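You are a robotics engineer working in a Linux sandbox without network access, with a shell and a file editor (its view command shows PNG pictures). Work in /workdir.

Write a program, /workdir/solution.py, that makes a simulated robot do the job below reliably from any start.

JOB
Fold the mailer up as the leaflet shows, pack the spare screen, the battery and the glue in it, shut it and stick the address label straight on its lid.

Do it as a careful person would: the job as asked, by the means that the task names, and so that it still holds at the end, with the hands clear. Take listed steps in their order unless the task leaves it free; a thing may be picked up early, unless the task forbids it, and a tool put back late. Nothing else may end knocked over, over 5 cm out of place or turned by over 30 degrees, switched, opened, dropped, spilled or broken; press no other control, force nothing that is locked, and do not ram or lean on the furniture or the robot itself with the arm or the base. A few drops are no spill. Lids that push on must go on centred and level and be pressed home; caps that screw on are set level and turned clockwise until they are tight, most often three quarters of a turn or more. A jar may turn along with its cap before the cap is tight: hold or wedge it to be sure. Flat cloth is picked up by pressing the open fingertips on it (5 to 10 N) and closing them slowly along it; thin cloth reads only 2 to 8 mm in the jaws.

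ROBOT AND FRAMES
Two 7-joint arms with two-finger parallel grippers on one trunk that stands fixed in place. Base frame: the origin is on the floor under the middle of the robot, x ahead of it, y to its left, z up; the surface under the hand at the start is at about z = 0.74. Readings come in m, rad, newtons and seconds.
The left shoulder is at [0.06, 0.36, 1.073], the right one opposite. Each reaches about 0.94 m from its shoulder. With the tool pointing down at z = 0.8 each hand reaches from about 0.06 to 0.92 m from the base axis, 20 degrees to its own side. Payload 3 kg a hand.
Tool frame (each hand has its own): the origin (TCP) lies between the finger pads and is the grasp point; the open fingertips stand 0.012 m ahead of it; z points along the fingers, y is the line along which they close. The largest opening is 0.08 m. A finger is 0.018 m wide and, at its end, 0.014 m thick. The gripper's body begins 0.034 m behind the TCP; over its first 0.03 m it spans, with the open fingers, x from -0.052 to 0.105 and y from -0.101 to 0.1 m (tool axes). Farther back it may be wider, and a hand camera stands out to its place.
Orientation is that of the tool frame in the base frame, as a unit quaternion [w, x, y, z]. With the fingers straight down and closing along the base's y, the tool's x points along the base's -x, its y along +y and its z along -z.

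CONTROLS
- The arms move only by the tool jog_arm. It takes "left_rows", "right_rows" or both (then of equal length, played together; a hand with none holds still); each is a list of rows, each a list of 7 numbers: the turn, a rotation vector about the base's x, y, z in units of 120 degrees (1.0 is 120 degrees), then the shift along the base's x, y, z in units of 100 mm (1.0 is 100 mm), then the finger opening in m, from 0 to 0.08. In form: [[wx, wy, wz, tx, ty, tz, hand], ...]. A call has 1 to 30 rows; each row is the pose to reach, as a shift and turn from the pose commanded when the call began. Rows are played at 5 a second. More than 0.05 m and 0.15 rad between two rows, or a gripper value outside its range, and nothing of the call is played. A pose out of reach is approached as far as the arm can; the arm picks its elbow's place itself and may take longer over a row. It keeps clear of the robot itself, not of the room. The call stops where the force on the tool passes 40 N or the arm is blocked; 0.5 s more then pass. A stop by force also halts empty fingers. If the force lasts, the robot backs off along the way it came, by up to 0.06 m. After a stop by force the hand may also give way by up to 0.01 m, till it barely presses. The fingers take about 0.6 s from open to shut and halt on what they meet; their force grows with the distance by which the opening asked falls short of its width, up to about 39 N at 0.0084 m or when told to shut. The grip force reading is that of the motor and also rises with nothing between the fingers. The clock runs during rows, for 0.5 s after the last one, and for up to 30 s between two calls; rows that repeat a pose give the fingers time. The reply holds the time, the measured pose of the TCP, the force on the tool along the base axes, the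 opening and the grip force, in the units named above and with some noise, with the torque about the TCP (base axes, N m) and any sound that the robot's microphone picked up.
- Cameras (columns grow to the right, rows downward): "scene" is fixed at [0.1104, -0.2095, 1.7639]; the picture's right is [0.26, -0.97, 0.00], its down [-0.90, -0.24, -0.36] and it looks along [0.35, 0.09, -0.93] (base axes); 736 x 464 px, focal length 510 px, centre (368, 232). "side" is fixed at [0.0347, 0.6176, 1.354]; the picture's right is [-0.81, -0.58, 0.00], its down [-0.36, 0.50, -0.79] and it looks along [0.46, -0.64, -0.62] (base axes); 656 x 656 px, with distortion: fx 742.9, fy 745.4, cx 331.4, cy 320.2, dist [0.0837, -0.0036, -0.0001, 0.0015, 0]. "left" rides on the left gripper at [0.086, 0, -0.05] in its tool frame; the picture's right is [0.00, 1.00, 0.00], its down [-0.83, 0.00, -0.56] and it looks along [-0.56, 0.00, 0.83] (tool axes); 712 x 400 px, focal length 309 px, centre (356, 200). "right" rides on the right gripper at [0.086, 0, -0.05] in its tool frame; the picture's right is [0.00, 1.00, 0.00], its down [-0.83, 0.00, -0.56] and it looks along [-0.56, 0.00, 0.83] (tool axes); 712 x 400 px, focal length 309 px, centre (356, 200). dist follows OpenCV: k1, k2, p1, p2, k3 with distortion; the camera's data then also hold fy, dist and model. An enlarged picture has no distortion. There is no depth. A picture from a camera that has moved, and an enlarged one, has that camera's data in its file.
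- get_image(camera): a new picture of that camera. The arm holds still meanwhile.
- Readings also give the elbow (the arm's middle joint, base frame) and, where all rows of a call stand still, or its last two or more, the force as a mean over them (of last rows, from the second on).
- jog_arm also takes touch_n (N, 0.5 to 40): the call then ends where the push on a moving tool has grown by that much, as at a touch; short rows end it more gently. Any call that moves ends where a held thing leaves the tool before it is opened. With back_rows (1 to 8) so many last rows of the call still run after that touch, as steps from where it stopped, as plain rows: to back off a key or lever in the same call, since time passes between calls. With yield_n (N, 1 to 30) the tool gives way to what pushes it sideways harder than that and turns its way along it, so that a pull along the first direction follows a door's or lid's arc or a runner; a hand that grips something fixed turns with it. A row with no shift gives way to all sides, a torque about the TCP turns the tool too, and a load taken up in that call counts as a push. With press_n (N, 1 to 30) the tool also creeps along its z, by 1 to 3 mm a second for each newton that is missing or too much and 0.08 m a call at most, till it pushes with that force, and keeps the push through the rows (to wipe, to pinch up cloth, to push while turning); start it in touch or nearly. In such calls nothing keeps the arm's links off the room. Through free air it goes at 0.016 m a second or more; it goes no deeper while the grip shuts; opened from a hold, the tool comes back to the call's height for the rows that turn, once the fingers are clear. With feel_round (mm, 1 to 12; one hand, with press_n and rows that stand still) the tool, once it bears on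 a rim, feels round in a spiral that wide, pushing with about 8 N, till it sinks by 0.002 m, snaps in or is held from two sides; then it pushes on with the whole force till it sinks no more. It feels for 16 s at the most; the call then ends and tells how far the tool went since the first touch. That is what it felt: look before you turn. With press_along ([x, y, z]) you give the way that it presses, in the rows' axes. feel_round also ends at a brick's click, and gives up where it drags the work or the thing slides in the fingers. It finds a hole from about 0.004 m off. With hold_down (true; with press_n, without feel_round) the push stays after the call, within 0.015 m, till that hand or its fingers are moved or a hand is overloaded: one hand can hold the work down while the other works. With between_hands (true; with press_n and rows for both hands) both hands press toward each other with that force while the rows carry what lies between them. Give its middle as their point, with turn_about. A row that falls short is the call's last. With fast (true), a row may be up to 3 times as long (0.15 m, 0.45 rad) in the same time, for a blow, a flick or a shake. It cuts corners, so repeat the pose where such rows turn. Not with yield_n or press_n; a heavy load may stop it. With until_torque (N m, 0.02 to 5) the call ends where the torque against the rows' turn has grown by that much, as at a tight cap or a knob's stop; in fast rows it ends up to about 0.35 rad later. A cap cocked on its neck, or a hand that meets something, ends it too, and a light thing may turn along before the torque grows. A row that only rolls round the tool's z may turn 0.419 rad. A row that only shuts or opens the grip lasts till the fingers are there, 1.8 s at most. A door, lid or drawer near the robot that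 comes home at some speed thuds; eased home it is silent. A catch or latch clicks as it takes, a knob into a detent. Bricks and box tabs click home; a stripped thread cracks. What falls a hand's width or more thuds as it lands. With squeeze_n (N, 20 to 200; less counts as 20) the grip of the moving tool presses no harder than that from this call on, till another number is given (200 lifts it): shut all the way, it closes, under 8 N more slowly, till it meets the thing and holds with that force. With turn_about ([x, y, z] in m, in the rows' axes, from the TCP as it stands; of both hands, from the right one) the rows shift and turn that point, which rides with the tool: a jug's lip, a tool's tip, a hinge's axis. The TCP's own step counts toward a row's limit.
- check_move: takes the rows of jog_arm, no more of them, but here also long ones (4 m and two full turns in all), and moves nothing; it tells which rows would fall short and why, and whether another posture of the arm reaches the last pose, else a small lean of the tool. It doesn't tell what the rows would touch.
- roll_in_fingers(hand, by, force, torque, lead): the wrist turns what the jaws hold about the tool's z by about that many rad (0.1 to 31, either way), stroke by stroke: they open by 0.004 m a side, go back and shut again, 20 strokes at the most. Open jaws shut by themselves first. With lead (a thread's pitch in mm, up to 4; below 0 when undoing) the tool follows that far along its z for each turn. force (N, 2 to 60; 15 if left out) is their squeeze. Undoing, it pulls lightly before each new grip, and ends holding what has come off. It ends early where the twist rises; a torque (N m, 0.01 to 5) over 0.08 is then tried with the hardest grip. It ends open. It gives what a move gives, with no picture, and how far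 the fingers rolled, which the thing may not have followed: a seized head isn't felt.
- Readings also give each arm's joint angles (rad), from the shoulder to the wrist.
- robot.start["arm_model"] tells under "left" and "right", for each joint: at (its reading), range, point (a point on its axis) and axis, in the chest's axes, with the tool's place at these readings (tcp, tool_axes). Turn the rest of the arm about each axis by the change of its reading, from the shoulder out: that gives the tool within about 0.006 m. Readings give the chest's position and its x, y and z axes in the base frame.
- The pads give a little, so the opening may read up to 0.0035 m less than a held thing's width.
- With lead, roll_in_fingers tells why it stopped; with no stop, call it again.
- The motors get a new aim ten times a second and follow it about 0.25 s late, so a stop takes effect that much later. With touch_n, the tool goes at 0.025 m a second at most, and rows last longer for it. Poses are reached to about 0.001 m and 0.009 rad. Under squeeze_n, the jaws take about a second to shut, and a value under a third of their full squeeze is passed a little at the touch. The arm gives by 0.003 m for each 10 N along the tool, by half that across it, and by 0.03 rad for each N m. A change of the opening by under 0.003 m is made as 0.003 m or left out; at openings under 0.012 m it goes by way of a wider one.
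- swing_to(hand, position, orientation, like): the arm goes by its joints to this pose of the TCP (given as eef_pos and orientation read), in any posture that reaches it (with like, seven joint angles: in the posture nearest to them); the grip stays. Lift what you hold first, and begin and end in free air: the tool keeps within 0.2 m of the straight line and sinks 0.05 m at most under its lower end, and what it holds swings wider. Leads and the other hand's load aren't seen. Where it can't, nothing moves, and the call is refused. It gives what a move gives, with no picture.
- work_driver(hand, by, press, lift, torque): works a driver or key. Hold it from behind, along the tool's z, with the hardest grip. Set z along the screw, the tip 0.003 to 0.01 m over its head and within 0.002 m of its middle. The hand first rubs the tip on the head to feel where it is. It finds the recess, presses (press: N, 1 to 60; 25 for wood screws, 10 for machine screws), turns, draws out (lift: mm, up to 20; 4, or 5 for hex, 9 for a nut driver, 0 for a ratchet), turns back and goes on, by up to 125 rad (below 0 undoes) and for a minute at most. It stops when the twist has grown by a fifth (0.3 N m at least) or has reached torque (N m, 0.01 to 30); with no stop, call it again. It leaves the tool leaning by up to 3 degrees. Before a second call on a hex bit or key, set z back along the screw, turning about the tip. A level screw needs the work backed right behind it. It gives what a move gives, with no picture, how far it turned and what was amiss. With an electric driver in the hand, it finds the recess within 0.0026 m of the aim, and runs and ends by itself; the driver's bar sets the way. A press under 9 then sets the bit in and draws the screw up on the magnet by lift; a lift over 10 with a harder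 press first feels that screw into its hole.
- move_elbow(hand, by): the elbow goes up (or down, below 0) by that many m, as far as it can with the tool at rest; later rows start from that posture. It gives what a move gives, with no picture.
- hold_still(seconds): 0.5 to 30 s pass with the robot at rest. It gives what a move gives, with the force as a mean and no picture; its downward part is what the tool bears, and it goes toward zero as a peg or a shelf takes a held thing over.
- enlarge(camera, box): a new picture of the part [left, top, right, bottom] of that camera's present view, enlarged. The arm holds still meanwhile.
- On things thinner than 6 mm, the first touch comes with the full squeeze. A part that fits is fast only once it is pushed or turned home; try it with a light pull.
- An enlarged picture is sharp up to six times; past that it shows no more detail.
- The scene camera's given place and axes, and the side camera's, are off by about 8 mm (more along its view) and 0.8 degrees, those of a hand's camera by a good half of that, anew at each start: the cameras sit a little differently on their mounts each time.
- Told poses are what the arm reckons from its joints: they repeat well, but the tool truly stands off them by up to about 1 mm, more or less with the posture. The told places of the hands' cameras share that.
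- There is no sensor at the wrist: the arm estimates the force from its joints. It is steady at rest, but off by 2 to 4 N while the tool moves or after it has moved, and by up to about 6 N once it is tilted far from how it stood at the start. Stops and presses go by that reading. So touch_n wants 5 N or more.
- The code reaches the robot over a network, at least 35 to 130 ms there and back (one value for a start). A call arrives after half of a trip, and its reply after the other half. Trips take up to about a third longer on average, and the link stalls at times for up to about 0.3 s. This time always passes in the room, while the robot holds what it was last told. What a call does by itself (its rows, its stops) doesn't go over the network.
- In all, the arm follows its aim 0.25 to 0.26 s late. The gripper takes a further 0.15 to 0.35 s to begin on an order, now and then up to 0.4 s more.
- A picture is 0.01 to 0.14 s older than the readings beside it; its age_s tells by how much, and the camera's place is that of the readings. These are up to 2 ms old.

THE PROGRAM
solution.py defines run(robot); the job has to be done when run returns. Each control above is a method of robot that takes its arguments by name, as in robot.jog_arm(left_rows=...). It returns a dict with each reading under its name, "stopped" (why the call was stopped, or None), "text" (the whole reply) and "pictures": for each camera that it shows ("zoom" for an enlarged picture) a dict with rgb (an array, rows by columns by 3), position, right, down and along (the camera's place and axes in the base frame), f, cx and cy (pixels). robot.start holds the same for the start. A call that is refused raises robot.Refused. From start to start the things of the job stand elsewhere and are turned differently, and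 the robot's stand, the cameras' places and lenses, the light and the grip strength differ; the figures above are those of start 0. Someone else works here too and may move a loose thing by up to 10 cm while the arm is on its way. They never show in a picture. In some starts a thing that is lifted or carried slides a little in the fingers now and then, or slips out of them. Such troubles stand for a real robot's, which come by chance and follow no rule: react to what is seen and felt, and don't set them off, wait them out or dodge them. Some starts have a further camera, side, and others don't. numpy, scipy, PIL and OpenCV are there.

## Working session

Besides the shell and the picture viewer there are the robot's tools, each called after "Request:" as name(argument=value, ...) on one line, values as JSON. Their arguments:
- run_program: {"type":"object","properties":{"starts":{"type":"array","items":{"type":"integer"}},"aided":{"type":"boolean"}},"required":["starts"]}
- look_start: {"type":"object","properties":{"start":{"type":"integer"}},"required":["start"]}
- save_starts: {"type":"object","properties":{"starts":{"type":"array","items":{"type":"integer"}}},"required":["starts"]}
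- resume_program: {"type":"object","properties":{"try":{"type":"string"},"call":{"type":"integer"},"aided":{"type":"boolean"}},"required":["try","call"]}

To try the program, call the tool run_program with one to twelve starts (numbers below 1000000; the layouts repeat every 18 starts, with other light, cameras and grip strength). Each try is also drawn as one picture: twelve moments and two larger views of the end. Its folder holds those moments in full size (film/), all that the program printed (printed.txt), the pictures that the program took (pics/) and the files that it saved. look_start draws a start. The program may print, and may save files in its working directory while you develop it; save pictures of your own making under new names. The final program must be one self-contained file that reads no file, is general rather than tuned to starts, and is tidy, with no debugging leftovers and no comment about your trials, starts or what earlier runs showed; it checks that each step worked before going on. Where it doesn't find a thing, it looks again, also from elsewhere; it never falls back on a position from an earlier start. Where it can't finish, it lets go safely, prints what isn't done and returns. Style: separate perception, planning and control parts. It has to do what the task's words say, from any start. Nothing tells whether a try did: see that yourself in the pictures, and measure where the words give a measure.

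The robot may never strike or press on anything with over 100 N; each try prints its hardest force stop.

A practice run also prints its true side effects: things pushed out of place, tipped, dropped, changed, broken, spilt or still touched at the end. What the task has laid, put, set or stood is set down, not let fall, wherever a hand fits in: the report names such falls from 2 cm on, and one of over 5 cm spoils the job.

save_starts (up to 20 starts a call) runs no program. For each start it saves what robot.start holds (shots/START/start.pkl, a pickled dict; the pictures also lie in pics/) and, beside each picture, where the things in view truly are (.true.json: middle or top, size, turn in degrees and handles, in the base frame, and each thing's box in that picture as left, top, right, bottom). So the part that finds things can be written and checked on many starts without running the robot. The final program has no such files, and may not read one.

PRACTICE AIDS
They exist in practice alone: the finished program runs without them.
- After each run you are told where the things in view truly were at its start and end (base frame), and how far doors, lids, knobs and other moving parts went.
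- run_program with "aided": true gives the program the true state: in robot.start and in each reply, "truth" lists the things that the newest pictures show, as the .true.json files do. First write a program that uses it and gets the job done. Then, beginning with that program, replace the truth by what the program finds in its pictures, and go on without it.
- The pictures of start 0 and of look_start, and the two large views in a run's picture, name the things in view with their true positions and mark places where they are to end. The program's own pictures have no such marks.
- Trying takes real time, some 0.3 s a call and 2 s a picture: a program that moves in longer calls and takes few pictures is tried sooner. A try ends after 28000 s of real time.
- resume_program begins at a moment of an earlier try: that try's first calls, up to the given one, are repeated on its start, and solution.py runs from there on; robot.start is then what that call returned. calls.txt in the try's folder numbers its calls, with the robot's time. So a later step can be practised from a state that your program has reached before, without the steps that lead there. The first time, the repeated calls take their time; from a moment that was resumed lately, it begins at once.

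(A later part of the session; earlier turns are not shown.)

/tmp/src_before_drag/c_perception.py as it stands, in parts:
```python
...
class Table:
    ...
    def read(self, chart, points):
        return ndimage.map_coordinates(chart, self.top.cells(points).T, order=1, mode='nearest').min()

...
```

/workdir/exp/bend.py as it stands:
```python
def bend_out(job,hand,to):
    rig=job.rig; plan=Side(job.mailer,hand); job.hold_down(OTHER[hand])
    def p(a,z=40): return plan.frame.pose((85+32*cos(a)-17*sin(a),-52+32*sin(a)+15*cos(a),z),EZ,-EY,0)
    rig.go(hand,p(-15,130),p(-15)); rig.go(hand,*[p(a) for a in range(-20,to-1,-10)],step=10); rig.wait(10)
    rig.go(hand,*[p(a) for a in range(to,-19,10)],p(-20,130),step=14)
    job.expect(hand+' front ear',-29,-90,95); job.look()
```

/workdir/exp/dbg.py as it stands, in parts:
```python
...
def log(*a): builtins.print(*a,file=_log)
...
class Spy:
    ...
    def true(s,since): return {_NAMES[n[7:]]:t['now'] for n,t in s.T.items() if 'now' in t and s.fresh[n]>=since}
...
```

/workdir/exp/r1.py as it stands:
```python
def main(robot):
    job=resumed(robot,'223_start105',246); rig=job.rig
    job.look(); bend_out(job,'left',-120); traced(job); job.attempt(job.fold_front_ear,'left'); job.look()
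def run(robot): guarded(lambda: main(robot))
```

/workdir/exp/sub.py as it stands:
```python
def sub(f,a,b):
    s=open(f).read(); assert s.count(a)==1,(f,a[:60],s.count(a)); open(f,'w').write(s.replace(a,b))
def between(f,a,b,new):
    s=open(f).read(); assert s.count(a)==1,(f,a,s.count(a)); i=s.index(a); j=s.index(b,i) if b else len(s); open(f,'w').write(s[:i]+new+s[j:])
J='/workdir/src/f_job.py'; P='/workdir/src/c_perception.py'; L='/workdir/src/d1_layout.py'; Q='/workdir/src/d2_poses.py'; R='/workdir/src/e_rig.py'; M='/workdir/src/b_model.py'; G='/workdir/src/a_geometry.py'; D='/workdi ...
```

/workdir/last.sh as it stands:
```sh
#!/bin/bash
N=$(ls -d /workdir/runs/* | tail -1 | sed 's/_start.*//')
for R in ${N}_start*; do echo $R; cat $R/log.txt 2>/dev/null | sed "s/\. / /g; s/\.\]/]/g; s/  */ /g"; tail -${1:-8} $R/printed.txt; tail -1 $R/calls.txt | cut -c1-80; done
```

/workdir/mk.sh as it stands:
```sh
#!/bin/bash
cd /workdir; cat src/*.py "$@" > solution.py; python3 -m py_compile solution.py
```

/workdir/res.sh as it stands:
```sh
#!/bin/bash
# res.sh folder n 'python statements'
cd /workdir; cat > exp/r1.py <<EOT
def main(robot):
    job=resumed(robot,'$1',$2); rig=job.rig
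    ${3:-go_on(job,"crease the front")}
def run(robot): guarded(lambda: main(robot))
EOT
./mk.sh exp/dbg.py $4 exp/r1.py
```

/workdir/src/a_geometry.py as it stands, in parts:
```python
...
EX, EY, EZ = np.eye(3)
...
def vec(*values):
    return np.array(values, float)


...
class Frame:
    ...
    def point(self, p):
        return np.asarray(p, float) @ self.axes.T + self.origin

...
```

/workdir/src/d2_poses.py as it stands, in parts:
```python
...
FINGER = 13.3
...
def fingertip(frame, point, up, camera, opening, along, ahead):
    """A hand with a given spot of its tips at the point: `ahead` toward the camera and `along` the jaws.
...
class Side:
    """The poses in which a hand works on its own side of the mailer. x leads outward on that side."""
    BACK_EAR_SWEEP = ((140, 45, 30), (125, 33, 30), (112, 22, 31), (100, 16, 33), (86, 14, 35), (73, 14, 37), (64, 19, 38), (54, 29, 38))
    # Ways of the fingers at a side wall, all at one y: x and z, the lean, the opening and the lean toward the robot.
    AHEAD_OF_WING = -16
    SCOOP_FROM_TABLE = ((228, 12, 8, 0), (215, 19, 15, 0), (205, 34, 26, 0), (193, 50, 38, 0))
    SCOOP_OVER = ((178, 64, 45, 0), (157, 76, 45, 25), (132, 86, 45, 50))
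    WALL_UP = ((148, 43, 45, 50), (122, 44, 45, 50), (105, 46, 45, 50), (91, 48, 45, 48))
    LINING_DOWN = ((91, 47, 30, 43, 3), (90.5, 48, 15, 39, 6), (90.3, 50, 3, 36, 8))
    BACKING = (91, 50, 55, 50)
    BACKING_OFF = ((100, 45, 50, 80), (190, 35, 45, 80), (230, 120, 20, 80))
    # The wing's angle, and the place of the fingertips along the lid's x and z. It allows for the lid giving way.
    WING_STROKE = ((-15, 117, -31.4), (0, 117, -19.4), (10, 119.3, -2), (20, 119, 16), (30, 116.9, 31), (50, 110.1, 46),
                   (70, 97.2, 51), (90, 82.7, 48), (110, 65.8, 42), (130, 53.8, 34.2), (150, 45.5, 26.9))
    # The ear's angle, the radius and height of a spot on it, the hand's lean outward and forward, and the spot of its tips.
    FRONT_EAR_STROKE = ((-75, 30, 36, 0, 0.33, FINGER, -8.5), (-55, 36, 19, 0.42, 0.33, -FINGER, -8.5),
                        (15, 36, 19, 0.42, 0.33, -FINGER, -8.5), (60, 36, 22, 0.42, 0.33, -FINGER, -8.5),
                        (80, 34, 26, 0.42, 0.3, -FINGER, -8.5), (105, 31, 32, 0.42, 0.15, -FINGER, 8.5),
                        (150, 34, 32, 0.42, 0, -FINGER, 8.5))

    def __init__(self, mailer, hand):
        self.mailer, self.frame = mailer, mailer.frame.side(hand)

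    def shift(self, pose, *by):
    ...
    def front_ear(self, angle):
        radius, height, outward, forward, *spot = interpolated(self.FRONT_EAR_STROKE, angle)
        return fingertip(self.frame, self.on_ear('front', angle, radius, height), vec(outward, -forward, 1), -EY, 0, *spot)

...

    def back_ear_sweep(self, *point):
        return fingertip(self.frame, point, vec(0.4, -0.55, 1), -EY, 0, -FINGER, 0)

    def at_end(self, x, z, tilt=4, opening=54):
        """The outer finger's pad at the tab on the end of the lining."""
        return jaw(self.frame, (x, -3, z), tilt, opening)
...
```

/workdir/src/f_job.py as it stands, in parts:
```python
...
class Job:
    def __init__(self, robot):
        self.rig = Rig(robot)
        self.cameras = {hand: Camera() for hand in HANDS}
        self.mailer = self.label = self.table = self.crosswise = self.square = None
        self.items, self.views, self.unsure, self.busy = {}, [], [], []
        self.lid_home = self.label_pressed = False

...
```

Request:
resume_program(try="223_start105", call=235, aided=true)

```text
start 105: the program ran to its end; ended at 500 s after 4 calls; force stops 0; side effects: order mailer left front ear is still touched; order mailer left back ear is still touched; order mailer right inner is still touched; picture: runs/229_start105/film.png
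truly, at the start (base frame, m): mailer middle [0.611, 0.008, 0.741], turned 71.0 degrees; spare screen middle [0.547, 0.543, 0.748], turned -43.0 degrees; mailer inside top [0.607, 0.01, 0.743], turned 71.0 degrees; battery middle [0.781, 0.216, 0.748], turned -11.0 degrees; glue middle [0.699, 0.396, 0.749], turned -160.0 degrees; address label middle [0.588, -0.315, 0.815], turned -112.0 degrees; mailer left front ear middle [0.651, -0.118, 0.741], turned to -0.0 degrees (shut 90.0, open 0.0); mailer left outer wall middle [0.571, -0.106, 0.741], turned to -0.0 degrees (shut 90.0, open 0.0); mailer left wall top middle [0.559, -0.14, 0.741], turned to -0.0 degrees (shut 90.0, open 0.0); mailer left inner wall middle [0.547, -0.172, 0.741], turned to -0.0 degrees (shut 90.0, open 0.0); mailer front wall middle [0.687, -0.019, 0.741], turned to 0.0 degrees (shut 90.0, open 0.0); mailer left back ear middle [0.5, -0.065, 0.741], turned to 0.0 degrees (shut 90.0, open 0.0); mailer back wall middle [0.534, 0.036, 0.741], turned to -0.0 degrees (shut 90.0, open 0.0); label feeder middle [0.625, -0.33, 0.777], turned -112.0 degrees; mailer left lid wing middle [0.426, -0.033, 0.741], turned to 0.0 degrees (shut 90.0, open 0.0); mailer right front ear middle [0.722, 0.082, 0.741], turned to -0.0 degrees (shut 90.0, open 0.0)
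truly, at the end (base frame, m): mailer middle [0.489, 0.062, 0.741], turned -90.0 degrees; spare screen middle [0.547, 0.543, 0.748], turned -43.0 degrees; battery middle [0.701, 0.66, 0.748], turned 0.0 degrees; glue middle [0.74, 0.541, 0.749], turned 0.0 degrees; address label middle [0.588, -0.315, 0.815], turned -112.0 degrees; mailer right inner wall middle [0.488, -0.129, 0.741], turned to 0.4 degrees (shut 90.0, open 0.0); mailer left back ear middle [0.534, 0.128, 0.774], turned to 151.8 degrees (shut 90.0, open 0.0); mailer right wall top middle [0.488, -0.094, 0.741], turned to -0.4 degrees (shut 90.0, open 0.0); mailer right outer wall middle [0.489, -0.059, 0.741], turned to -0.0 degrees (shut 90.0, open 0.0); mailer left outer wall middle [0.49, 0.183, 0.742], turned to 0.1 degrees (shut 90.0, open 0.0); mailer back wall middle [0.544, 0.062, 0.774], turned to 80.4 degrees (shut 90.0, open 0.0); mailer left front ear middle [0.428, 0.138, 0.775], turned to -117.6 degrees (shut 90.0, open 0.0); mailer left lid wing middle [0.557, 0.163, 0.852], turned to 0.1 degrees (shut 90.0, open 0.0); mailer front wall middle [0.446, 0.063, 0.773], turned to 100.4 degrees (shut 90.0, open 0.0); mailer right front ear middle [0.441, -0.043, 0.773], turned to -11.1 degrees (shut 90.0, open 0.0); mailer left wall top middle [0.49, 0.219, 0.742], turned to -0.3 degrees (shut 90.0, open 0.0)
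truly, parts that move: mailer left front ear turns from 90 (shut) to 0 (open) degrees: -0 at the start, -117.6 to -0 on the way, -117.6 at the end; mailer left outer wall turns from 90 (shut) to 0 (open) degrees: -0 at the start, -0 to 0.1 on the way, 0.1 at the end; mailer left wall top turns from 90 (shut) to 0 (open) degrees: -0 at the start, -0.3 to -0 on the way, -0.3 at the end; mailer left inner wall turns from 90 (shut) to 0 (open) degrees: -0 at the start, -0 to 0.2 on the way, 0.2 at the end; mailer front wall turns from 90 (shut) to 0 (open) degrees: 0 at the start, 0 to 100.4 on the way, 100.4 at the end; mailer left back ear turns from 90 (shut) to 0 (open) degrees: 0 at the start, 0 to 152.3 on the way, 151.8 at the end; mailer back wall turns from 90 (shut) to 0 (open) degrees: -0 at the start, -0 to 80.6 on the way, 80.4 at the end; mailer left lid wing turns from 90 (shut) to 0 (open) degrees: 0 at the start, 0 to 0.1 on the way, 0.1 at the end
{'left back ear': 152, 'back wall': 80, 'left front ear': -118, 'front wall': 100, 'right front ear': -11} [0.628, 0.482, -0.096, 2.234, 2.634, 0.185, -1.967] [0.512, 0.1293, 0.7844] 0.0 [-2.5, 0.2, 0.6]
```

```bash
cd /workdir && cat > exp/clear.py <<'EOF'
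def probe_sweep(job,hand,sw,dy):
    rig=job.rig; spy=rig.robot; plan=Side(job.mailer,hand); n=hand+' front ear'
    def p(x,y,z): return fingertip(plan.frame,(x,y+dy,z),vec(0.4,-0.55,1),vec(np.interp(x,(86,112),(0,sw)),-1,0),0,-FINGER,0)
    pts=[q for a,b in zip(plan.BACK_EAR_SWEEP[:4],plan.BACK_EAR_SWEEP[1:5]) for q in np.linspace(a,b,4)[1:]][:-1]
    rig.go(hand,p(175,40-dy,45),p(140,40-dy,30)); a0=spy.true(0)[n]; done=[p(140,40-dy,30)]; hit=None
    for q in pts[1:]:
        rig.go(hand,p(*q)); a=spy.true(0)[n]
        if abs(a-a0)>1.2: hit=(np.round(q),round(a0),round(a),spy.n-spy.fresh['mailer '+n]); break
        done.append(p(*q))
    rig.go(hand,*done[::-1],step=20); log(sw,dy,hit,np.round(rig.joints(hand),2))
EOF
./res.sh 225_start105 247 "job.look(); job.hold_down('right'); rig.go('left',Side(job.mailer,'left').back_ear_sweep(190,10,120)); [probe_sweep(job,'left',sw,dy) for sw,dy in ((0.25,0),(0.25,4),(0.25,8),(0.25,12),(0,-3),(0,0),(0,3))]" exp/clear.py
```

```text
(no output)
```

Request:
resume_program(try="225_start105", call=247, aided=true)

```text
start 105: the program ran to its end; ended at 610 s after 87 calls; force stops 0; side effects: order mailer right inner is still touched; picture: runs/230_start105/film.png
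truly, at the start (base frame, m): mailer middle [0.611, 0.008, 0.741], turned 71.0 degrees; spare screen middle [0.547, 0.543, 0.748], turned -43.0 degrees; mailer inside top [0.607, 0.01, 0.743], turned 71.0 degrees; battery middle [0.781, 0.216, 0.748], turned -11.0 degrees; glue middle [0.699, 0.396, 0.749], turned -160.0 degrees; address label middle [0.588, -0.315, 0.815], turned -112.0 degrees; mailer left front ear middle [0.651, -0.118, 0.741], turned to -0.0 degrees (shut 90.0, open 0.0); mailer left outer wall middle [0.571, -0.106, 0.741], turned to -0.0 degrees (shut 90.0, open 0.0); mailer left wall top middle [0.559, -0.14, 0.741], turned to -0.0 degrees (shut 90.0, open 0.0); mailer left inner wall middle [0.547, -0.172, 0.741], turned to -0.0 degrees (shut 90.0, open 0.0); mailer front wall middle [0.687, -0.019, 0.741], turned to 0.0 degrees (shut 90.0, open 0.0); mailer left back ear middle [0.5, -0.065, 0.741], turned to 0.0 degrees (shut 90.0, open 0.0); mailer back wall middle [0.534, 0.036, 0.741], turned to -0.0 degrees (shut 90.0, open 0.0); label feeder middle [0.625, -0.33, 0.777], turned -112.0 degrees; mailer left lid wing middle [0.426, -0.033, 0.741], turned to 0.0 degrees (shut 90.0, open 0.0); mailer right front ear middle [0.722, 0.082, 0.741], turned to -0.0 degrees (shut 90.0, open 0.0)
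truly, at the end (base frame, m): mailer middle [0.488, 0.063, 0.742], turned -90.0 degrees; spare screen middle [0.547, 0.543, 0.748], turned -43.0 degrees; mailer inside top [0.492, 0.063, 0.743], turned -90.0 degrees; battery middle [0.701, 0.66, 0.748], turned 0.0 degrees; glue middle [0.74, 0.541, 0.749], turned 0.0 degrees; address label middle [0.588, -0.315, 0.815], turned -112.0 degrees; mailer right inner wall middle [0.488, -0.129, 0.741], turned to 0.3 degrees (shut 90.0, open 0.0); mailer right wall top middle [0.488, -0.094, 0.741], turned to -0.3 degrees (shut 90.0, open 0.0); mailer left wall top middle [0.487, 0.219, 0.742], turned to -0.2 degrees (shut 90.0, open 0.0); mailer left outer wall middle [0.488, 0.184, 0.742], turned to 0.0 degrees (shut 90.0, open 0.0); mailer left inner wall middle [0.487, 0.254, 0.742], turned to 0.2 degrees (shut 90.0, open 0.0); mailer left back ear middle [0.523, 0.147, 0.777], turned to 90.2 degrees (shut 90.0, open 0.0); mailer right outer wall middle [0.488, -0.058, 0.741], turned to -0.0 degrees (shut 90.0, open 0.0); mailer left lid wing middle [0.562, 0.163, 0.85], turned to 0.0 degrees (shut 90.0, open 0.0); mailer right front ear middle [0.434, -0.044, 0.772], turned to -11.0 degrees (shut 90.0, open 0.0); mailer right back ear middle [0.552, -0.042, 0.77], turned to -20.5 degrees (shut 90.0, open 0.0)
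truly, parts that move: mailer left front ear turns from 90 (shut) to 0 (open) degrees: -0 at the start, -55.5 to -0 on the way, -30.6 at the end; mailer left outer wall turns from 90 (shut) to 0 (open) degrees: -0 at the start, -0.2 to 0.1 on the way, 0 at the end; mailer left wall top turns from 90 (shut) to 0 (open) degrees: -0 at the start, -0.3 to -0 on the way, -0.2 at the end; mailer left inner wall turns from 90 (shut) to 0 (open) degrees: -0 at the start, -0 to 0.2 on the way, 0.2 at the end; mailer front wall turns from 90 (shut) to 0 (open) degrees: 0 at the start, 0 to 87.1 on the way, 83.3 at the end; mailer left back ear turns from 90 (shut) to 0 (open) degrees: 0 at the start, -20.6 to 153.8 on the way, 90.2 at the end; mailer back wall turns from 90 (shut) to 0 (open) degrees: -0 at the start, -0 to 90.4 on the way, 76.6 at the end; mailer left lid wing turns from 90 (shut) to 0 (open) degrees: 0 at the start, 0 to 0.1 on the way, 0 at the end
```

```bash
cd /workdir && ./last.sh | cut -c1-220
```

```text
/workdir/runs/230_start105
#258 look 489,59,-90 s0.94 err 2,-4,-0 Lbe=96(90) |F3
0.25 0 None [ 1 0 -0 2 2 0 -2]
0.25 4 None [ 1 0 -0 2 2 0 -2]
0.25 8 None [ 1 0 -0 2 2 0 -2]
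0.25 12 (array([100., 16., 33]), -31, -43, 0) [ 1 0 -0 2 2 0 -2]
0 -3 (array([130., 37., 30]), -43, -31, 0) [ 1 0 -0 2 2 0 -2]
0 0 None [ 1 0 -0 2 2 0 -2]
0 3 None [ 1 0 -0 2 2 0 -2]
334 610.0 s jog_arm
```

```bash
cd /workdir && cat > exp/clear.py <<'EOF'
def probe_sweep(job,hand,sw,dy,dz):
    rig=job.rig; spy=rig.robot; plan=Side(job.mailer,hand); n=hand+' front ear'
    def p(x,y,z): return fingertip(plan.frame,(x,y+dy,z+dz),vec(0.4,-0.55,1),vec(np.interp(x,(86,112),(0,sw)),-1,0),0,-FINGER,0)
    pts=[q for a,b in zip(plan.BACK_EAR_SWEEP[:4],plan.BACK_EAR_SWEEP[1:5]) for q in np.linspace(a,b,3)[1:]]
    rig.go(hand,p(175,40-dy,45),p(140,40-dy,30)); done=[p(140,40-dy,30)]; hit=None; seen=''
    for q in pts[1:]:
        rig.go(hand,p(*q)); a=spy.true(spy.n).get(n); seen+='.' if a is None else 'o'
        if a is not None and abs(a+31)>2: hit=(np.round(q),round(a)); break
        done.append(p(*q))
    rig.go(hand,*done[::-1],step=20); log(sw,dy,dz,hit,seen,np.round(np.array(rig.joints(hand))*100))
EOF
./res.sh 225_start105 247 "job.look(); job.hold_down('right'); rig.go('left',Side(job.mailer,'left').back_ear_sweep(190,10,120)); [probe_sweep(job,'left',sw,dy,dz) for dy,dz in ((0,0),(0,-5),(0,-10),(6,0),(9,0),(12,0)) for sw in (0,0.25)]" exp/clear.py
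```

```text
(no output)
```

Request:
resume_program(try="225_start105", call=247, aided=true)

```text
start 105: the program ran to its end; ended at 627 s after 99 calls; force stops 0; side effects: order mailer right inner is still touched; picture: runs/231_start105/film.png
truly, at the start (base frame, m): mailer middle [0.611, 0.008, 0.741], turned 71.0 degrees; spare screen middle [0.547, 0.543, 0.748], turned -43.0 degrees; mailer inside top [0.607, 0.01, 0.743], turned 71.0 degrees; battery middle [0.781, 0.216, 0.748], turned -11.0 degrees; glue middle [0.699, 0.396, 0.749], turned -160.0 degrees; address label middle [0.588, -0.315, 0.815], turned -112.0 degrees; mailer left front ear middle [0.651, -0.118, 0.741], turned to -0.0 degrees (shut 90.0, open 0.0); mailer left outer wall middle [0.571, -0.106, 0.741], turned to -0.0 degrees (shut 90.0, open 0.0); mailer left wall top middle [0.559, -0.14, 0.741], turned to -0.0 degrees (shut 90.0, open 0.0); mailer left inner wall middle [0.547, -0.172, 0.741], turned to -0.0 degrees (shut 90.0, open 0.0); mailer front wall middle [0.687, -0.019, 0.741], turned to 0.0 degrees (shut 90.0, open 0.0); mailer left back ear middle [0.5, -0.065, 0.741], turned to 0.0 degrees (shut 90.0, open 0.0); mailer back wall middle [0.534, 0.036, 0.741], turned to -0.0 degrees (shut 90.0, open 0.0); label feeder middle [0.625, -0.33, 0.777], turned -112.0 degrees; mailer left lid wing middle [0.426, -0.033, 0.741], turned to 0.0 degrees (shut 90.0, open 0.0); mailer right front ear middle [0.722, 0.082, 0.741], turned to -0.0 degrees (shut 90.0, open 0.0)
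truly, at the end (base frame, m): mailer middle [0.488, 0.063, 0.742], turned -90.0 degrees; spare screen middle [0.547, 0.543, 0.748], turned -43.0 degrees; mailer inside top [0.492, 0.063, 0.743], turned -90.0 degrees; battery middle [0.701, 0.66, 0.748], turned 0.0 degrees; glue middle [0.74, 0.541, 0.749], turned 0.0 degrees; address label middle [0.588, -0.315, 0.815], turned -112.0 degrees; mailer right inner wall middle [0.488, -0.129, 0.741], turned to 0.3 degrees (shut 90.0, open 0.0); mailer right wall top middle [0.488, -0.094, 0.741], turned to -0.3 degrees (shut 90.0, open 0.0); mailer left wall top middle [0.487, 0.219, 0.742], turned to -0.2 degrees (shut 90.0, open 0.0); mailer left outer wall middle [0.487, 0.184, 0.742], turned to 0.0 degrees (shut 90.0, open 0.0); mailer left inner wall middle [0.487, 0.254, 0.742], turned to 0.2 degrees (shut 90.0, open 0.0); mailer left back ear middle [0.523, 0.147, 0.777], turned to 90.2 degrees (shut 90.0, open 0.0); mailer right outer wall middle [0.488, -0.058, 0.741], turned to -0.0 degrees (shut 90.0, open 0.0); mailer left lid wing middle [0.562, 0.163, 0.85], turned to 0.0 degrees (shut 90.0, open 0.0); mailer right front ear middle [0.434, -0.044, 0.772], turned to -11.0 degrees (shut 90.0, open 0.0); mailer right back ear middle [0.551, -0.042, 0.77], turned to -20.5 degrees (shut 90.0, open 0.0)
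truly, parts that move: mailer left front ear turns from 90 (shut) to 0 (open) degrees: -0 at the start, -41 to -0 on the way, -40.4 at the end; mailer left outer wall turns from 90 (shut) to 0 (open) degrees: -0 at the start, -0 to -0 on the way, 0 at the end; mailer left wall top turns from 90 (shut) to 0 (open) degrees: -0 at the start, -0.2 to -0 on the way, -0.2 at the end; mailer left inner wall turns from 90 (shut) to 0 (open) degrees: -0 at the start, -0 to 0.2 on the way, 0.2 at the end; mailer front wall turns from 90 (shut) to 0 (open) degrees: 0 at the start, 0 to 83.3 on the way, 83.3 at the end; mailer left back ear turns from 90 (shut) to 0 (open) degrees: 0 at the start, 0 to 98.4 on the way, 90.2 at the end; mailer back wall turns from 90 (shut) to 0 (open) degrees: -0 at the start, -0 to 76.6 on the way, 76.6 at the end; mailer left lid wing turns from 90 (shut) to 0 (open) degrees: 0 at the start, 0 to 0.1 on the way, 0 at the end
```

```bash
cd /workdir && ./last.sh | cut -c1-220
```

```text
/workdir/runs/231_start105
#258 look 488,59,-90 s0.94 err 1,-4,-0 Lbe=96(90) |F3
0 0 0 None ooooooo [ 59 46 -23 235 240 33 -185]
0.25 0 0 None ooooooo [ 64 47 -27 234 237 34 -207]
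0 0 -5 None ooooooo [ 58 48 -22 234 242 34 -187]
0.25 0 -5 None ooooooo [ 64 48 -28 234 239 35 -209]
0 0 -10 (array([112., 22., 31]), -35) ooo [ 58 49 -22 233 243 34 -189]
0.25 0 -10 None ooooooo [ 63 50 -27 233 239 35 -210]
0 6 0 (array([118., 28., 30]), -38) oo [ 56 46 -19 234 242 32 -188]
0.25 6 0 None ooooooo [ 61 46 -24 234 238 33 -210]
0 9 0 (array([118., 28., 30]), -36) oo [ 56 46 -20 234 241 33 -188]
0.25 9 0 (array([100., 16., 33]), -41) .oooo [ 61 46 -25 234 238 34 -210]
0 12 0 (array([118., 28., 30]), -35) oo [ 57 46 -21 234 241 33 -188]
0.25 12 0 (array([100., 16., 33]), -40) .oooo [ 61 46 -25 234 237 34 -209]
346 626.5 s jog_arm
```

```bash
cd /workdir && cat > /tmp/e.py <<'EOF'
exec(open('/workdir/exp/sub.py').read())
sub(Q,"BACK_EAR_SWEEP = ((140, 45, 30), (125, 33, 30), (112, 22, 31), (100, 16, 33), (86, 14, 35),","BACK_EAR_SWEEP = ((140, 42, 30), (125, 30, 30), (112, 19, 31), (100, 13, 33), (86, 12, 35),")
sub(Q,'''    def back_ear_sweep(self, *point):
        return fingertip(self.frame, point, vec(0.4, -0.55, 1), -EY, 0, -FINGER, 0)
''','''    def back_ear_sweep(self, *point):
        """The camera is held back till it can pass in front of the other ear."""
        camera = vec(np.interp(point[0], (73, 100), (0, 0.25)), -1, 0)
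        return fingertip(self.frame, point, vec(0.4, -0.55, 1), camera, 0, -FINGER, 0)
''')
sub(Q,"((-75, 30, 36, 0, 0.33, FINGER, -8.5),","((-75, 30, 42, 0.25, 0.33, FINGER, -8.5),")
EOF
python3 /tmp/e.py
./res.sh 223_start105 246 "job.expect('left front ear',-29,-90,95); job.look(); traced(job); qtraced(job,'left'); job.attempt(job.fold_front_ear,'left'); job.look()"
```

```text
(no output)
```

Request:
resume_program(try="223_start105", call=246, aided=true)

```text
start 105: the program ran to its end; ended at 577 s after 27 calls; force stops 0; side effects: none; picture: runs/232_start105/film.png
truly, at the start (base frame, m): mailer middle [0.611, 0.008, 0.741], turned 71.0 degrees; spare screen middle [0.547, 0.543, 0.748], turned -43.0 degrees; mailer inside top [0.607, 0.01, 0.743], turned 71.0 degrees; battery middle [0.781, 0.216, 0.748], turned -11.0 degrees; glue middle [0.699, 0.396, 0.749], turned -160.0 degrees; address label middle [0.588, -0.315, 0.815], turned -112.0 degrees; mailer left front ear middle [0.651, -0.118, 0.741], turned to -0.0 degrees (shut 90.0, open 0.0); mailer left outer wall middle [0.571, -0.106, 0.741], turned to -0.0 degrees (shut 90.0, open 0.0); mailer left wall top middle [0.559, -0.14, 0.741], turned to -0.0 degrees (shut 90.0, open 0.0); mailer left inner wall middle [0.547, -0.172, 0.741], turned to -0.0 degrees (shut 90.0, open 0.0); mailer front wall middle [0.687, -0.019, 0.741], turned to 0.0 degrees (shut 90.0, open 0.0); mailer left back ear middle [0.5, -0.065, 0.741], turned to 0.0 degrees (shut 90.0, open 0.0); mailer back wall middle [0.534, 0.036, 0.741], turned to -0.0 degrees (shut 90.0, open 0.0); label feeder middle [0.625, -0.33, 0.777], turned -112.0 degrees; mailer left lid wing middle [0.426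, -0.033, 0.741], turned to 0.0 degrees (shut 90.0, open 0.0); mailer right front ear middle [0.722, 0.082, 0.741], turned to -0.0 degrees (shut 90.0, open 0.0)
truly, at the end (base frame, m): mailer middle [0.491, 0.062, 0.742], turned -91.0 degrees; spare screen middle [0.547, 0.543, 0.748], turned -43.0 degrees; mailer inside top [0.495, 0.062, 0.743], turned -91.0 degrees; battery middle [0.701, 0.66, 0.748], turned 0.0 degrees; glue middle [0.74, 0.541, 0.749], turned 0.0 degrees; address label middle [0.588, -0.315, 0.815], turned -112.0 degrees; mailer left lid wing middle [0.56, 0.162, 0.852], turned to 0.1 degrees (shut 90.0, open 0.0); mailer tuck flap middle [0.566, 0.061, 0.928], turned to 11.3 degrees (shut 90.0, open 0.0); mailer lid middle [0.559, 0.061, 0.852], turned to 0.2 degrees (shut 90.0, open 0.0); mailer left front ear middle [0.457, 0.148, 0.776], turned to 89.6 degrees (shut 90.0, open 0.0); mailer left back ear middle [0.525, 0.147, 0.776], turned to 90.6 degrees (shut 90.0, open 0.0); mailer left inner wall middle [0.493, 0.254, 0.742], turned to 0.2 degrees (shut 90.0, open 0.0); mailer right lid wing middle [0.557, -0.039, 0.852], turned to 0.0 degrees (shut 90.0, open 0.0); mailer left wall top middle [0.493, 0.219, 0.742], turned to -0.2 degrees (shut 90.0, open 0.0); mailer left outer wall middle [0.492, 0.183, 0.742], turned to 0.1 degrees (shut 90.0, open 0.0); label feeder middle [0.625, -0.33, 0.777], turned -112.0 degrees
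truly, parts that move: mailer left front ear turns from 90 (shut) to 0 (open) degrees: -0 at the start, -69.6 to 151.5 on the way, 89.6 at the end; mailer left outer wall turns from 90 (shut) to 0 (open) degrees: -0 at the start, -0 to 0.1 on the way, 0.1 at the end; mailer left wall top turns from 90 (shut) to 0 (open) degrees: -0 at the start, -0.3 to -0 on the way, -0.2 at the end; mailer left inner wall turns from 90 (shut) to 0 (open) degrees: -0 at the start, -0 to 0.2 on the way, 0.2 at the end; mailer front wall turns from 90 (shut) to 0 (open) degrees: 0 at the start, 0 to 87.6 on the way, 79.8 at the end; mailer left back ear turns from 90 (shut) to 0 (open) degrees: 0 at the start, 0 to 90.6 on the way, 90.6 at the end; mailer back wall turns from 90 (shut) to 0 (open) degrees: -0 at the start, -0 to 80 on the way, 80 at the end; mailer left lid wing turns from 90 (shut) to 0 (open) degrees: 0 at the start, 0 to 0.1 on the way, 0.1 at the end
```

```bash
cd /workdir && ./last.sh | cut -c1-220
```

```text
/workdir/runs/232_start105
#257 look 490,59,-91 s0.94 err 1,-3,-1 Lfe=-67(-70) Lbe=97(91) |F2
#257 fold_front_ear left
#258 r[186 0 10] box[-3 -2 1]y1t0 Rfe=-11 Rbe=-21 F=88 B=80 
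#258
#259 r[186 0 -2] re[ 0 -0 7]F[-1 -5 21]o60.1g0 box[-3 -2 1]y1t0 Rfe=-11 Rbe=-21 F=88 B=80 
#259
#260 l[ 67 -88 43] re[ 0 -0 7]F[-2 -5 21]o60.1g0 box[-3 -2 2]y1t0 Lfe=-70 Lbe=91 Rfe=-11 Rbe=-21 F=88 
#260 l[ 67 -88 43]q[ 109 36 -32 247 244 8 -160]
#261 l[ 68 -24 29] re[0 0 7]F[-2 -3 20]o60.1g0 box[-3 0 6]y-0t3 Lfe=152 Lbe=91 Rfe=-11 Rbe=-20 Row=3 F=80 
#261 l[ 68 -24 29]q[ 85 42 -31 242 138 46 -74]
#263 l[156 -27 57] re[0 0 7]F[-1 -3 20]o60.1g0 box[-3 0 2]y-0t0 Lfe=90 Lbe=91 Rfe=-11 Rbe=-20 
#263 l[156 -27 57]q[ 78 27 -37 257 196 34 -142]
#264 l[156 -27 280] r[186 0 280] box[-3 0 2]y-0t0 T=11 Lfe=90 Lbe=91 Rfe=-11 Rbe=-20 
#264 l[156 -27 280]q[ 41 -47 -11 279 51 47 -6]
#267 l[176 133 300] r[176 -83 300] box[-3 0 2]y-0t0 T=11 Lbe=91 Rfe=-11 Rbe=-20 
#267 l[176 133 300]q[ 24 11 -2 198 -0 105 -135]
#270 l[174 -87 300] r[174 137 300] box[-3 0 2]y-0t0 T=11 Lfe=90 Lbe=91 Rbe=-20 
#270 l[174 -87 300]q[ 30 -54 5 266 2 102 -124]
#273 l[210 -46 330] r[330 -37 330] box[-3 -1 2]y-0t0 T=11 Lfe=90 Lbe=91 
#273 l[210 -46 330]q[ 26 -46 -3 251 -1 109 -134]
#273 look 492,59,-91 s0.93 err 1,-3,0 F=78 Lfe=89(90) Lbe=97(91) |F21
273 577.0 s jog_arm
```

```bash
cd /workdir && sed -i 's/((-75, 30, 42, 0.25, 0.33, FINGER, -8.5),/((-75, 30, 42, 0.3, 0.1, FINGER, -8.5),/' src/d2_poses.py && ./res.sh 223_start105 246 "job.expect('left front ear',-29,-90,95); job.look(); qtraced(job,'left','right'); job.attempt(job.fold_front_ear,'left'); job.look(); job.attempt(job.fold_back_ear,'right'); job.look(); bend_out(job,'right',-120); job.attempt(job.fold_front_ear,'right'); job.look()" exp/bend.py
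```

```text
(no output)
```

Request:
resume_program(try="223_start105", call=246, aided=true)

```text
start 105: the program ran to its end; ended at 723 s after 81 calls; force stops 1, the hardest at 40 N; side effects: none; picture: runs/233_start105/film.png
truly, at the start (base frame, m): mailer middle [0.611, 0.008, 0.741], turned 71.0 degrees; spare screen middle [0.547, 0.543, 0.748], turned -43.0 degrees; mailer inside top [0.607, 0.01, 0.743], turned 71.0 degrees; battery middle [0.781, 0.216, 0.748], turned -11.0 degrees; glue middle [0.699, 0.396, 0.749], turned -160.0 degrees; address label middle [0.588, -0.315, 0.815], turned -112.0 degrees; mailer left front ear middle [0.651, -0.118, 0.741], turned to -0.0 degrees (shut 90.0, open 0.0); mailer left outer wall middle [0.571, -0.106, 0.741], turned to -0.0 degrees (shut 90.0, open 0.0); mailer left wall top middle [0.559, -0.14, 0.741], turned to -0.0 degrees (shut 90.0, open 0.0); mailer left inner wall middle [0.547, -0.172, 0.741], turned to -0.0 degrees (shut 90.0, open 0.0); mailer front wall middle [0.687, -0.019, 0.741], turned to 0.0 degrees (shut 90.0, open 0.0); mailer left back ear middle [0.5, -0.065, 0.741], turned to 0.0 degrees (shut 90.0, open 0.0); mailer back wall middle [0.534, 0.036, 0.741], turned to -0.0 degrees (shut 90.0, open 0.0); label feeder middle [0.625, -0.33, 0.777], turned -112.0 degrees; mailer left lid wing middle [0.426, -0.033, 0.741], turned to 0.0 degrees (shut 90.0, open 0.0); mailer right front ear middle [0.722, 0.082, 0.741], turned to -0.0 degrees (shut 90.0, open 0.0)
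truly, at the end (base frame, m): mailer middle [0.485, 0.078, 0.742], turned -96.0 degrees; spare screen middle [0.547, 0.543, 0.748], turned -43.0 degrees; mailer inside top [0.489, 0.078, 0.743], turned -96.0 degrees; battery middle [0.701, 0.66, 0.748], turned 0.0 degrees; glue middle [0.74, 0.541, 0.749], turned 0.0 degrees; address label middle [0.588, -0.315, 0.815], turned -112.0 degrees; mailer left lid wing middle [0.575, 0.171, 0.849], turned to 0.0 degrees (shut 90.0, open 0.0); mailer tuck flap middle [0.581, 0.069, 0.923], turned to 11.4 degrees (shut 90.0, open 0.0); mailer left front ear middle [0.456, 0.167, 0.777], turned to 88.7 degrees (shut 90.0, open 0.0); mailer lid middle [0.566, 0.071, 0.849], turned to 0.1 degrees (shut 90.0, open 0.0); mailer left back ear middle [0.53, 0.159, 0.777], turned to 90.4 degrees (shut 90.0, open 0.0); mailer left inner wall middle [0.504, 0.269, 0.741], turned to 0.2 degrees (shut 90.0, open 0.0); mailer left wall top middle [0.5, 0.234, 0.742], turned to -0.3 degrees (shut 90.0, open 0.0); mailer right lid wing middle [0.556, -0.03, 0.849], turned to 0.0 degrees (shut 90.0, open 0.0); mailer left outer wall middle [0.497, 0.199, 0.742], turned to 0.0 degrees (shut 90.0, open 0.0); label feeder middle [0.625, -0.33, 0.777], turned -112.0 degrees
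truly, parts that move: mailer left front ear turns from 90 (shut) to 0 (open) degrees: -0 at the start, -69.6 to 151.1 on the way, 88.7 at the end; mailer left outer wall turns from 90 (shut) to 0 (open) degrees: -0 at the start, -0 to 1.2 on the way, 0 at the end; mailer left wall top turns from 90 (shut) to 0 (open) degrees: -0 at the start, -0.5 to -0 on the way, -0.3 at the end; mailer left inner wall turns from 90 (shut) to 0 (open) degrees: -0 at the start, -0 to 0.5 on the way, 0.2 at the end; mailer front wall turns from 90 (shut) to 0 (open) degrees: 0 at the start, 0 to 87.6 on the way, 73.1 at the end; mailer left back ear turns from 90 (shut) to 0 (open) degrees: 0 at the start, 0 to 90.6 on the way, 90.4 at the end; mailer back wall turns from 90 (shut) to 0 (open) degrees: -0 at the start, -0 to 80 on the way, 73.4 at the end; mailer left lid wing turns from 90 (shut) to 0 (open) degrees: 0 at the start, 0 to 0.1 on the way, 0 at the end
Drawing back, as a move was cut short: out of reach
```

```bash
cd /workdir && ./last.sh | grep -v ' 300\]\| 330\]\| 280\]\|^#[0-9]*$' | cut -c1-220
```

```text
/workdir/runs/233_start105
#257 look 491,59,-91 s0.94 err 2,-3,-1 Lfe=-67(-70) Lbe=97(91) |F3
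#257 fold_front_ear left
#258 r[186 0 10]q[ 27 48 25 241 73 18 -180]
#259 r[186 0 -2]q[ 26 50 26 241 73 16 -180]
#260 l[ 68 -89 45]q[ 40 29 32 260 148 7 -78]
#261 l[ 68 -24 29]q[ 31 40 22 244 118 29 -65]
#263 l[156 -27 57]q[ 22 26 18 254 200 22 -152]
#273 look 493,59,-91 s0.93 err 2,-3,-0 F=77 Lfe=89(89) Lbe=97(91) |F23
#273 fold_back_ear right
#274 l[186 0 10]q[ 26 43 3 246 94 30 -221]
#275 l[186 0 -2]q[ 25 44 4 246 94 29 -222]
#276 r[123 33 14]q[ 43 57 14 219 151 31 -248]
#277 r[110 -19 20]q[ 46 50 20 229 170 26 -261]
#279 r[168 2 37]q[ 38 42 14 236 155 34 -257]
#280 r[153 45 27]q[ 70 56 -13 212 268 15 -220]
#281 r[66 29 33]q[ 105 65 -30 200 261 8 -162]
#283 r[203 13 117]q[ 114 26 -56 242 229 15 -177]
#293 look 493,59,-91 s0.94 err 1,-4,0 B=73 Lbe=97(90) Rfe=-23(-21) Rbe=88(81) |F20
#294 l[186 -0 10]q[ 25 43 3 246 92 30 -220]
#295 l[186 -0 -2]q[ 25 44 4 246 94 29 -222]
#296 r[120 -46 40]q[ 32 41 29 241 -33 36 91]
 #297 STOP stopped in row 11 (left hand): the force on the tool passed its limit at 40 N (the readings are from after the stop); the commande
#298 l[186 -0 -2]q[ 24 44 4 246 94 29 -222]
#299 r[ 84 -87 40]q[ 43 40 29 243 -33 36 104]
#301 r[121 -49 130]q[ 26 16 40 245 -12 56 77]
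#311 look 486,75,-96 s0.94 err 1,-3,0 Lbe=97(90) Rfe=-40(-38) Rbe=87(81) |F20
#311 fold_front_ear right
#312 l[186 0 10]q[ 24 44 -0 244 86 34 -227]
#313 l[186 0 -2]q[ 23 45 0 243 87 34 -227]
#314 r[ 84 -96 34]q[ 52 45 33 259 25 -21 67]
 #315 ['right hand out of reach, approached as far as the arm can: row 6 (row 6: joint 6 at its end (1 is at the shoulder); short by 0.003 m and 0.017 rad)']
#315 r[ 68 -31 32]q[ 77 56 0 268 -3 -57 96]
#315 withdraw
#316 l[198 -0 160]q[ 28 0 -14 253 45 64 -190]
#317 r[ 134 -102 160]q[ 73 -5 -2 287 -30 -16 118]
#327 look 486,75,-96 s0.94 err 1,-3,0 F=73(73) Lbe=97(90) Rfe=-30(-32) Rbe=87(81) |F21 lim(0.0, 'rq6#315')
Drawing back, as a move was cut short: out of reach
327 722.9 s jog_arm
```

```bash
cd /workdir && cat > /tmp/e.py <<'EOF'
exec(open('/workdir/exp/sub.py').read())
between(Q,"    # The ear's angle, the radius and height","    def __init__(self, mailer, hand)",'''    # The ear's angle, the radius and height of a spot on it, the hand's lean toward the robot and the spot of its tips.
    FRONT_EAR_STROKE = ((-75, 30, 42, 0.33, FINGER, -8.5), (-55, 36, 19, 0.33, -FINGER, -8.5), (15, 36, 19, 0.33, -FINGER, -8.5),
                        (60, 36, 22, 0.33, -FINGER, -8.5), (80, 34, 26, 0.3, -FINGER, -8.5), (105, 31, 32, 0.15, -FINGER, 8.5),
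                        (150, 34, 32, 0, -FINGER, 8.5))

''')
sub(Q,"radius, height, outward, forward, *spot","radius, height, forward, *spot")
sub(Q,"vec(outward, -forward, 1)","vec(0.42, -forward, 1)")
EOF
python3 /tmp/e.py; for s in L R; do grep -h -A1 "fold_back_ear" runs/2[12]*_start*/log.txt | grep -o "${s}be=[0-9]*([0-9]*)" | sed 's/.*(//' | sort | uniq -c | tr '\n' ' '; echo; done; grep -h "fold_back_ear right" -A1 runs/223*/log.txt | grep look | cut -c1-150
./res.sh 223_start105 246 "job.expect('left front ear',-29,-90,95); job.look(); qtraced(job,'left','right'); job.attempt(job.fold_front_ear,'left'); job.look(); job.attempt(job.fold_back_ear,'right'); job.look(); bend_out(job,'right',-130); job.attempt(job.fold_front_ear,'right'); job.look()" exp/bend.py
```

```text
      1 84)       2 87)      12 88)      11 89)       3 90)       1 91) 
      1 81)       1 82)       1 84)       1 85)       5 86)       1 87)       5 88)       3 89)       2 90) 
#337 look 478,132,-90 s0.94 err 1,1,0 B=78 Rfe=-23(-25) Rbe=98(90) |F21 lim(0.13, 'rq5#324')
#279 look 471,23,-90 s0.95 err 2,2,-0 B=77(75) Lfe=93(87) Rfe=-26(-26) Rbe=95(88) |F22 lim(0.12, 'rq5#266')
#296 look 476,23,-90 s0.95 err 2,1,-0 B=77(76) Rfe=-23(-23) Rbe=95(89) |F20
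#252 look 481,91,-90 s0.95 err 2,0,-0 B=78 Lbe=94(88) Rfe=-23(-23) Rbe=93(88) |F22
#246 look 477,41,-90 s0.95 err 1,-2,-0 B=76 Lbe=94(89) Rfe=-23(-23) Rbe=92(86) |F20
#328 look 476,20,-90 s0.95 err 0,-1,-0 B=79(78) Lbe=95(89) Rfe=-23(-24) Rbe=93(86) |F22
#281 look 483,20,-90 s0.94 err 1,-1,-0 B=78(76) Lbe=94(88) Rfe=-26(-25) Rbe=88(85) |F21
#303 look 481,21,-90 s0.94 err 1,-1,-0 B=77(77) Rfe=-24(-25) Rbe=90(86) |F24
#267 look 436,9,-90 s0.94 err 0,-0,-0 B=77(77) Lbe=94(88) Rfe=-26(-27) Rbe=91(86) |F23 lim(0.05, 'rq6#258')
#303 look 472,23,-90 s0.95 err 2,-0,-0 B=78(77) Rfe=-22(-23) Rbe=95(89) |F19
```

Request:
resume_program(try="223_start105", call=246, aided=true)

```text
start 105: the program ran to its end; ended at 722 s after 81 calls; force stops 1, the hardest at 40 N; side effects: none; picture: runs/234_start105/film.png
truly, at the start (base frame, m): mailer middle [0.611, 0.008, 0.741], turned 71.0 degrees; spare screen middle [0.547, 0.543, 0.748], turned -43.0 degrees; mailer inside top [0.607, 0.01, 0.743], turned 71.0 degrees; battery middle [0.781, 0.216, 0.748], turned -11.0 degrees; glue middle [0.699, 0.396, 0.749], turned -160.0 degrees; address label middle [0.588, -0.315, 0.815], turned -112.0 degrees; mailer left front ear middle [0.651, -0.118, 0.741], turned to -0.0 degrees (shut 90.0, open 0.0); mailer left outer wall middle [0.571, -0.106, 0.741], turned to -0.0 degrees (shut 90.0, open 0.0); mailer left wall top middle [0.559, -0.14, 0.741], turned to -0.0 degrees (shut 90.0, open 0.0); mailer left inner wall middle [0.547, -0.172, 0.741], turned to -0.0 degrees (shut 90.0, open 0.0); mailer front wall middle [0.687, -0.019, 0.741], turned to 0.0 degrees (shut 90.0, open 0.0); mailer left back ear middle [0.5, -0.065, 0.741], turned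 to 0.0 degrees (shut 90.0, open 0.0); mailer back wall middle [0.534, 0.036, 0.741], turned to -0.0 degrees (shut 90.0, open 0.0); label feeder middle [0.625, -0.33, 0.777], turned -112.0 degrees; mailer left lid wing middle [0.426, -0.033, 0.741], turned to 0.0 degrees (shut 90.0, open 0.0); mailer right front ear middle [0.722, 0.082, 0.741], turned to -0.0 degrees (shut 90.0, open 0.0)
truly, at the end (base frame, m): mailer middle [0.485, 0.076, 0.742], turned -95.0 degrees; spare screen middle [0.547, 0.543, 0.748], turned -43.0 degrees; mailer inside top [0.489, 0.075, 0.743], turned -95.0 degrees; battery middle [0.701, 0.66, 0.748], turned 0.0 degrees; glue middle [0.74, 0.541, 0.749], turned 0.0 degrees; address label middle [0.588, -0.315, 0.815], turned -112.0 degrees; mailer left lid wing middle [0.575, 0.168, 0.849], turned to 0.0 degrees (shut 90.0, open 0.0); mailer tuck flap middle [0.582, 0.067, 0.923], turned to 11.4 degrees (shut 90.0, open 0.0); mailer left front ear middle [0.455, 0.164, 0.778], turned to 88.9 degrees (shut 90.0, open 0.0); mailer lid middle [0.566, 0.068, 0.849], turned to 0.1 degrees (shut 90.0, open 0.0); mailer left back ear middle [0.53, 0.157, 0.777], turned to 90.4 degrees (shut 90.0, open 0.0); mailer left inner wall middle [0.503, 0.267, 0.741], turned to 0.3 degrees (shut 90.0, open 0.0); mailer left wall top middle [0.499, 0.232, 0.742], turned to -0.3 degrees (shut 90.0, open 0.0); mailer right lid wing middle [0.556, -0.032, 0.849], turned to 0.0 degrees (shut 90.0, open 0.0); mailer left outer wall middle [0.496, 0.196, 0.742], turned to -0.0 degrees (shut 90.0, open 0.0); label feeder middle [0.625, -0.33, 0.777], turned -112.0 degrees
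truly, parts that move: mailer left front ear turns from 90 (shut) to 0 (open) degrees: -0 at the start, -69.6 to 150.6 on the way, 88.9 at the end; mailer left outer wall turns from 90 (shut) to 0 (open) degrees: -0 at the start, -0 to 1.2 on the way, -0 at the end; mailer left wall top turns from 90 (shut) to 0 (open) degrees: -0 at the start, -0.5 to -0 on the way, -0.3 at the end; mailer left inner wall turns from 90 (shut) to 0 (open) degrees: -0 at the start, -0 to 0.5 on the way, 0.3 at the end; mailer front wall turns from 90 (shut) to 0 (open) degrees: 0 at the start, 0 to 87.6 on the way, 72 at the end; mailer left back ear turns from 90 (shut) to 0 (open) degrees: 0 at the start, 0 to 90.6 on the way, 90.4 at the end; mailer back wall turns from 90 (shut) to 0 (open) degrees: -0 at the start, -0 to 80 on the way, 73.3 at the end; mailer left lid wing turns from 90 (shut) to 0 (open) degrees: 0 at the start, 0 to 0.1 on the way, 0 at the end
Drawing back, as a move was cut short: out of reach
```

```bash
cd /workdir && ./last.sh | grep -v ' 300\]\| 330\]\| 280\]\|^#[0-9]*$' | cut -c1-220
```

```text
/workdir/runs/234_start105
#257 look 490,59,-91 s0.94 err 1,-3,-1 Lfe=-67(-70) Lbe=97(91) |F2
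#257 fold_front_ear left
#258 r[186 0 10]q[ 26 48 25 242 73 17 -180]
#259 r[186 0 -2]q[ 26 50 26 241 74 16 -180]
#260 l[ 67 -88 45]q[ 72 29 -5 252 245 20 -171]
#261 l[ 68 -24 29]q[ 52 40 2 244 126 35 -69]
#263 l[156 -27 57]q[ 42 26 -1 255 198 26 -148]
#273 look 492,59,-91 s0.93 err 1,-3,0 F=77 Lfe=88(89) Lbe=97(91) |F22
#273 fold_back_ear right
#274 l[186 -0 10]q[ 27 43 2 246 95 30 -222]
#275 l[186 -0 -2]q[ 26 44 3 246 96 29 -223]
#276 r[123 33 14]q[ 44 56 13 219 151 32 -248]
#277 r[110 -19 20]q[ 47 50 19 229 170 26 -261]
#279 r[168 2 37]q[ 39 43 13 236 155 35 -256]
#280 r[153 45 27]q[ 70 56 -13 212 267 14 -219]
#281 r[66 29 33]q[ 105 65 -29 199 259 7 -161]
#283 r[203 13 117]q[ 115 26 -56 242 227 16 -176]
#293 look 493,59,-91 s0.94 err 2,-4,0 B=73 Lbe=97(90) Rfe=-23(-22) Rbe=88(81) |F20
#294 l[186 0 10]q[ 24 42 4 247 92 30 -220]
#295 l[186 0 -2]q[ 26 44 3 246 96 29 -223]
#296 r[120 -46 40]q[ 33 41 28 241 -32 35 90]
 #297 STOP stopped in row 12 (left hand): the force on the tool passed its limit at 40 N (the readings are from after the stop); the commande
#298 l[186 0 -2]q[ 25 44 4 245 96 29 -224]
#299 r[ 77 -86 40]q[ 44 40 29 242 -32 36 102]
#301 r[121 -49 130]q[ 26 15 39 245 -11 56 76]
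#311 look 485,72,-96 s0.94 err 1,-4,-1 Lbe=97(90) Rfe=-45(-44) Rbe=87(81) |F21
#311 fold_front_ear right
#312 l[186 -0 10]q[ 24 43 0 244 86 34 -226]
#313 l[186 -0 -2]q[ 24 45 1 244 87 33 -227]
#314 r[ 75 -96 38]q[ 35 61 64 257 68 -57 28]
 #315 ['right hand out of reach, approached as far as the arm can: row 6 (row 6: joint 6 at its end (1 is at the shoulder); short by 0.007 m and 0.0 rad)']
#315 r[ 68 -32 32]q[ 76 56 5 267 4 -58 92]
#315 withdraw
#316 l[198 0 160]q[ 28 0 -14 254 45 64 -190]
#317 r[ 123 -106 160]q[ 71 -4 8 288 -5 -18 100]
#327 look 486,72,-96 s0.94 err 1,-4,-1 F=71(72) Lbe=97(90) Rfe=-35(-36) Rbe=87(81) |F20 lim(0.0, 'rq6#314')
Drawing back, as a move was cut short: out of reach
327 722.4 s jog_arm
```

```bash
cd /workdir && ./res.sh 234_start105 327 "job.look(); qtraced(job,'right'); S=job.steps(); job.achieve(S[7]); job.rig.move=types.MethodType(Rig.move,job.rig); job.achieve(S[8])" 
```

```text
(no output)
```

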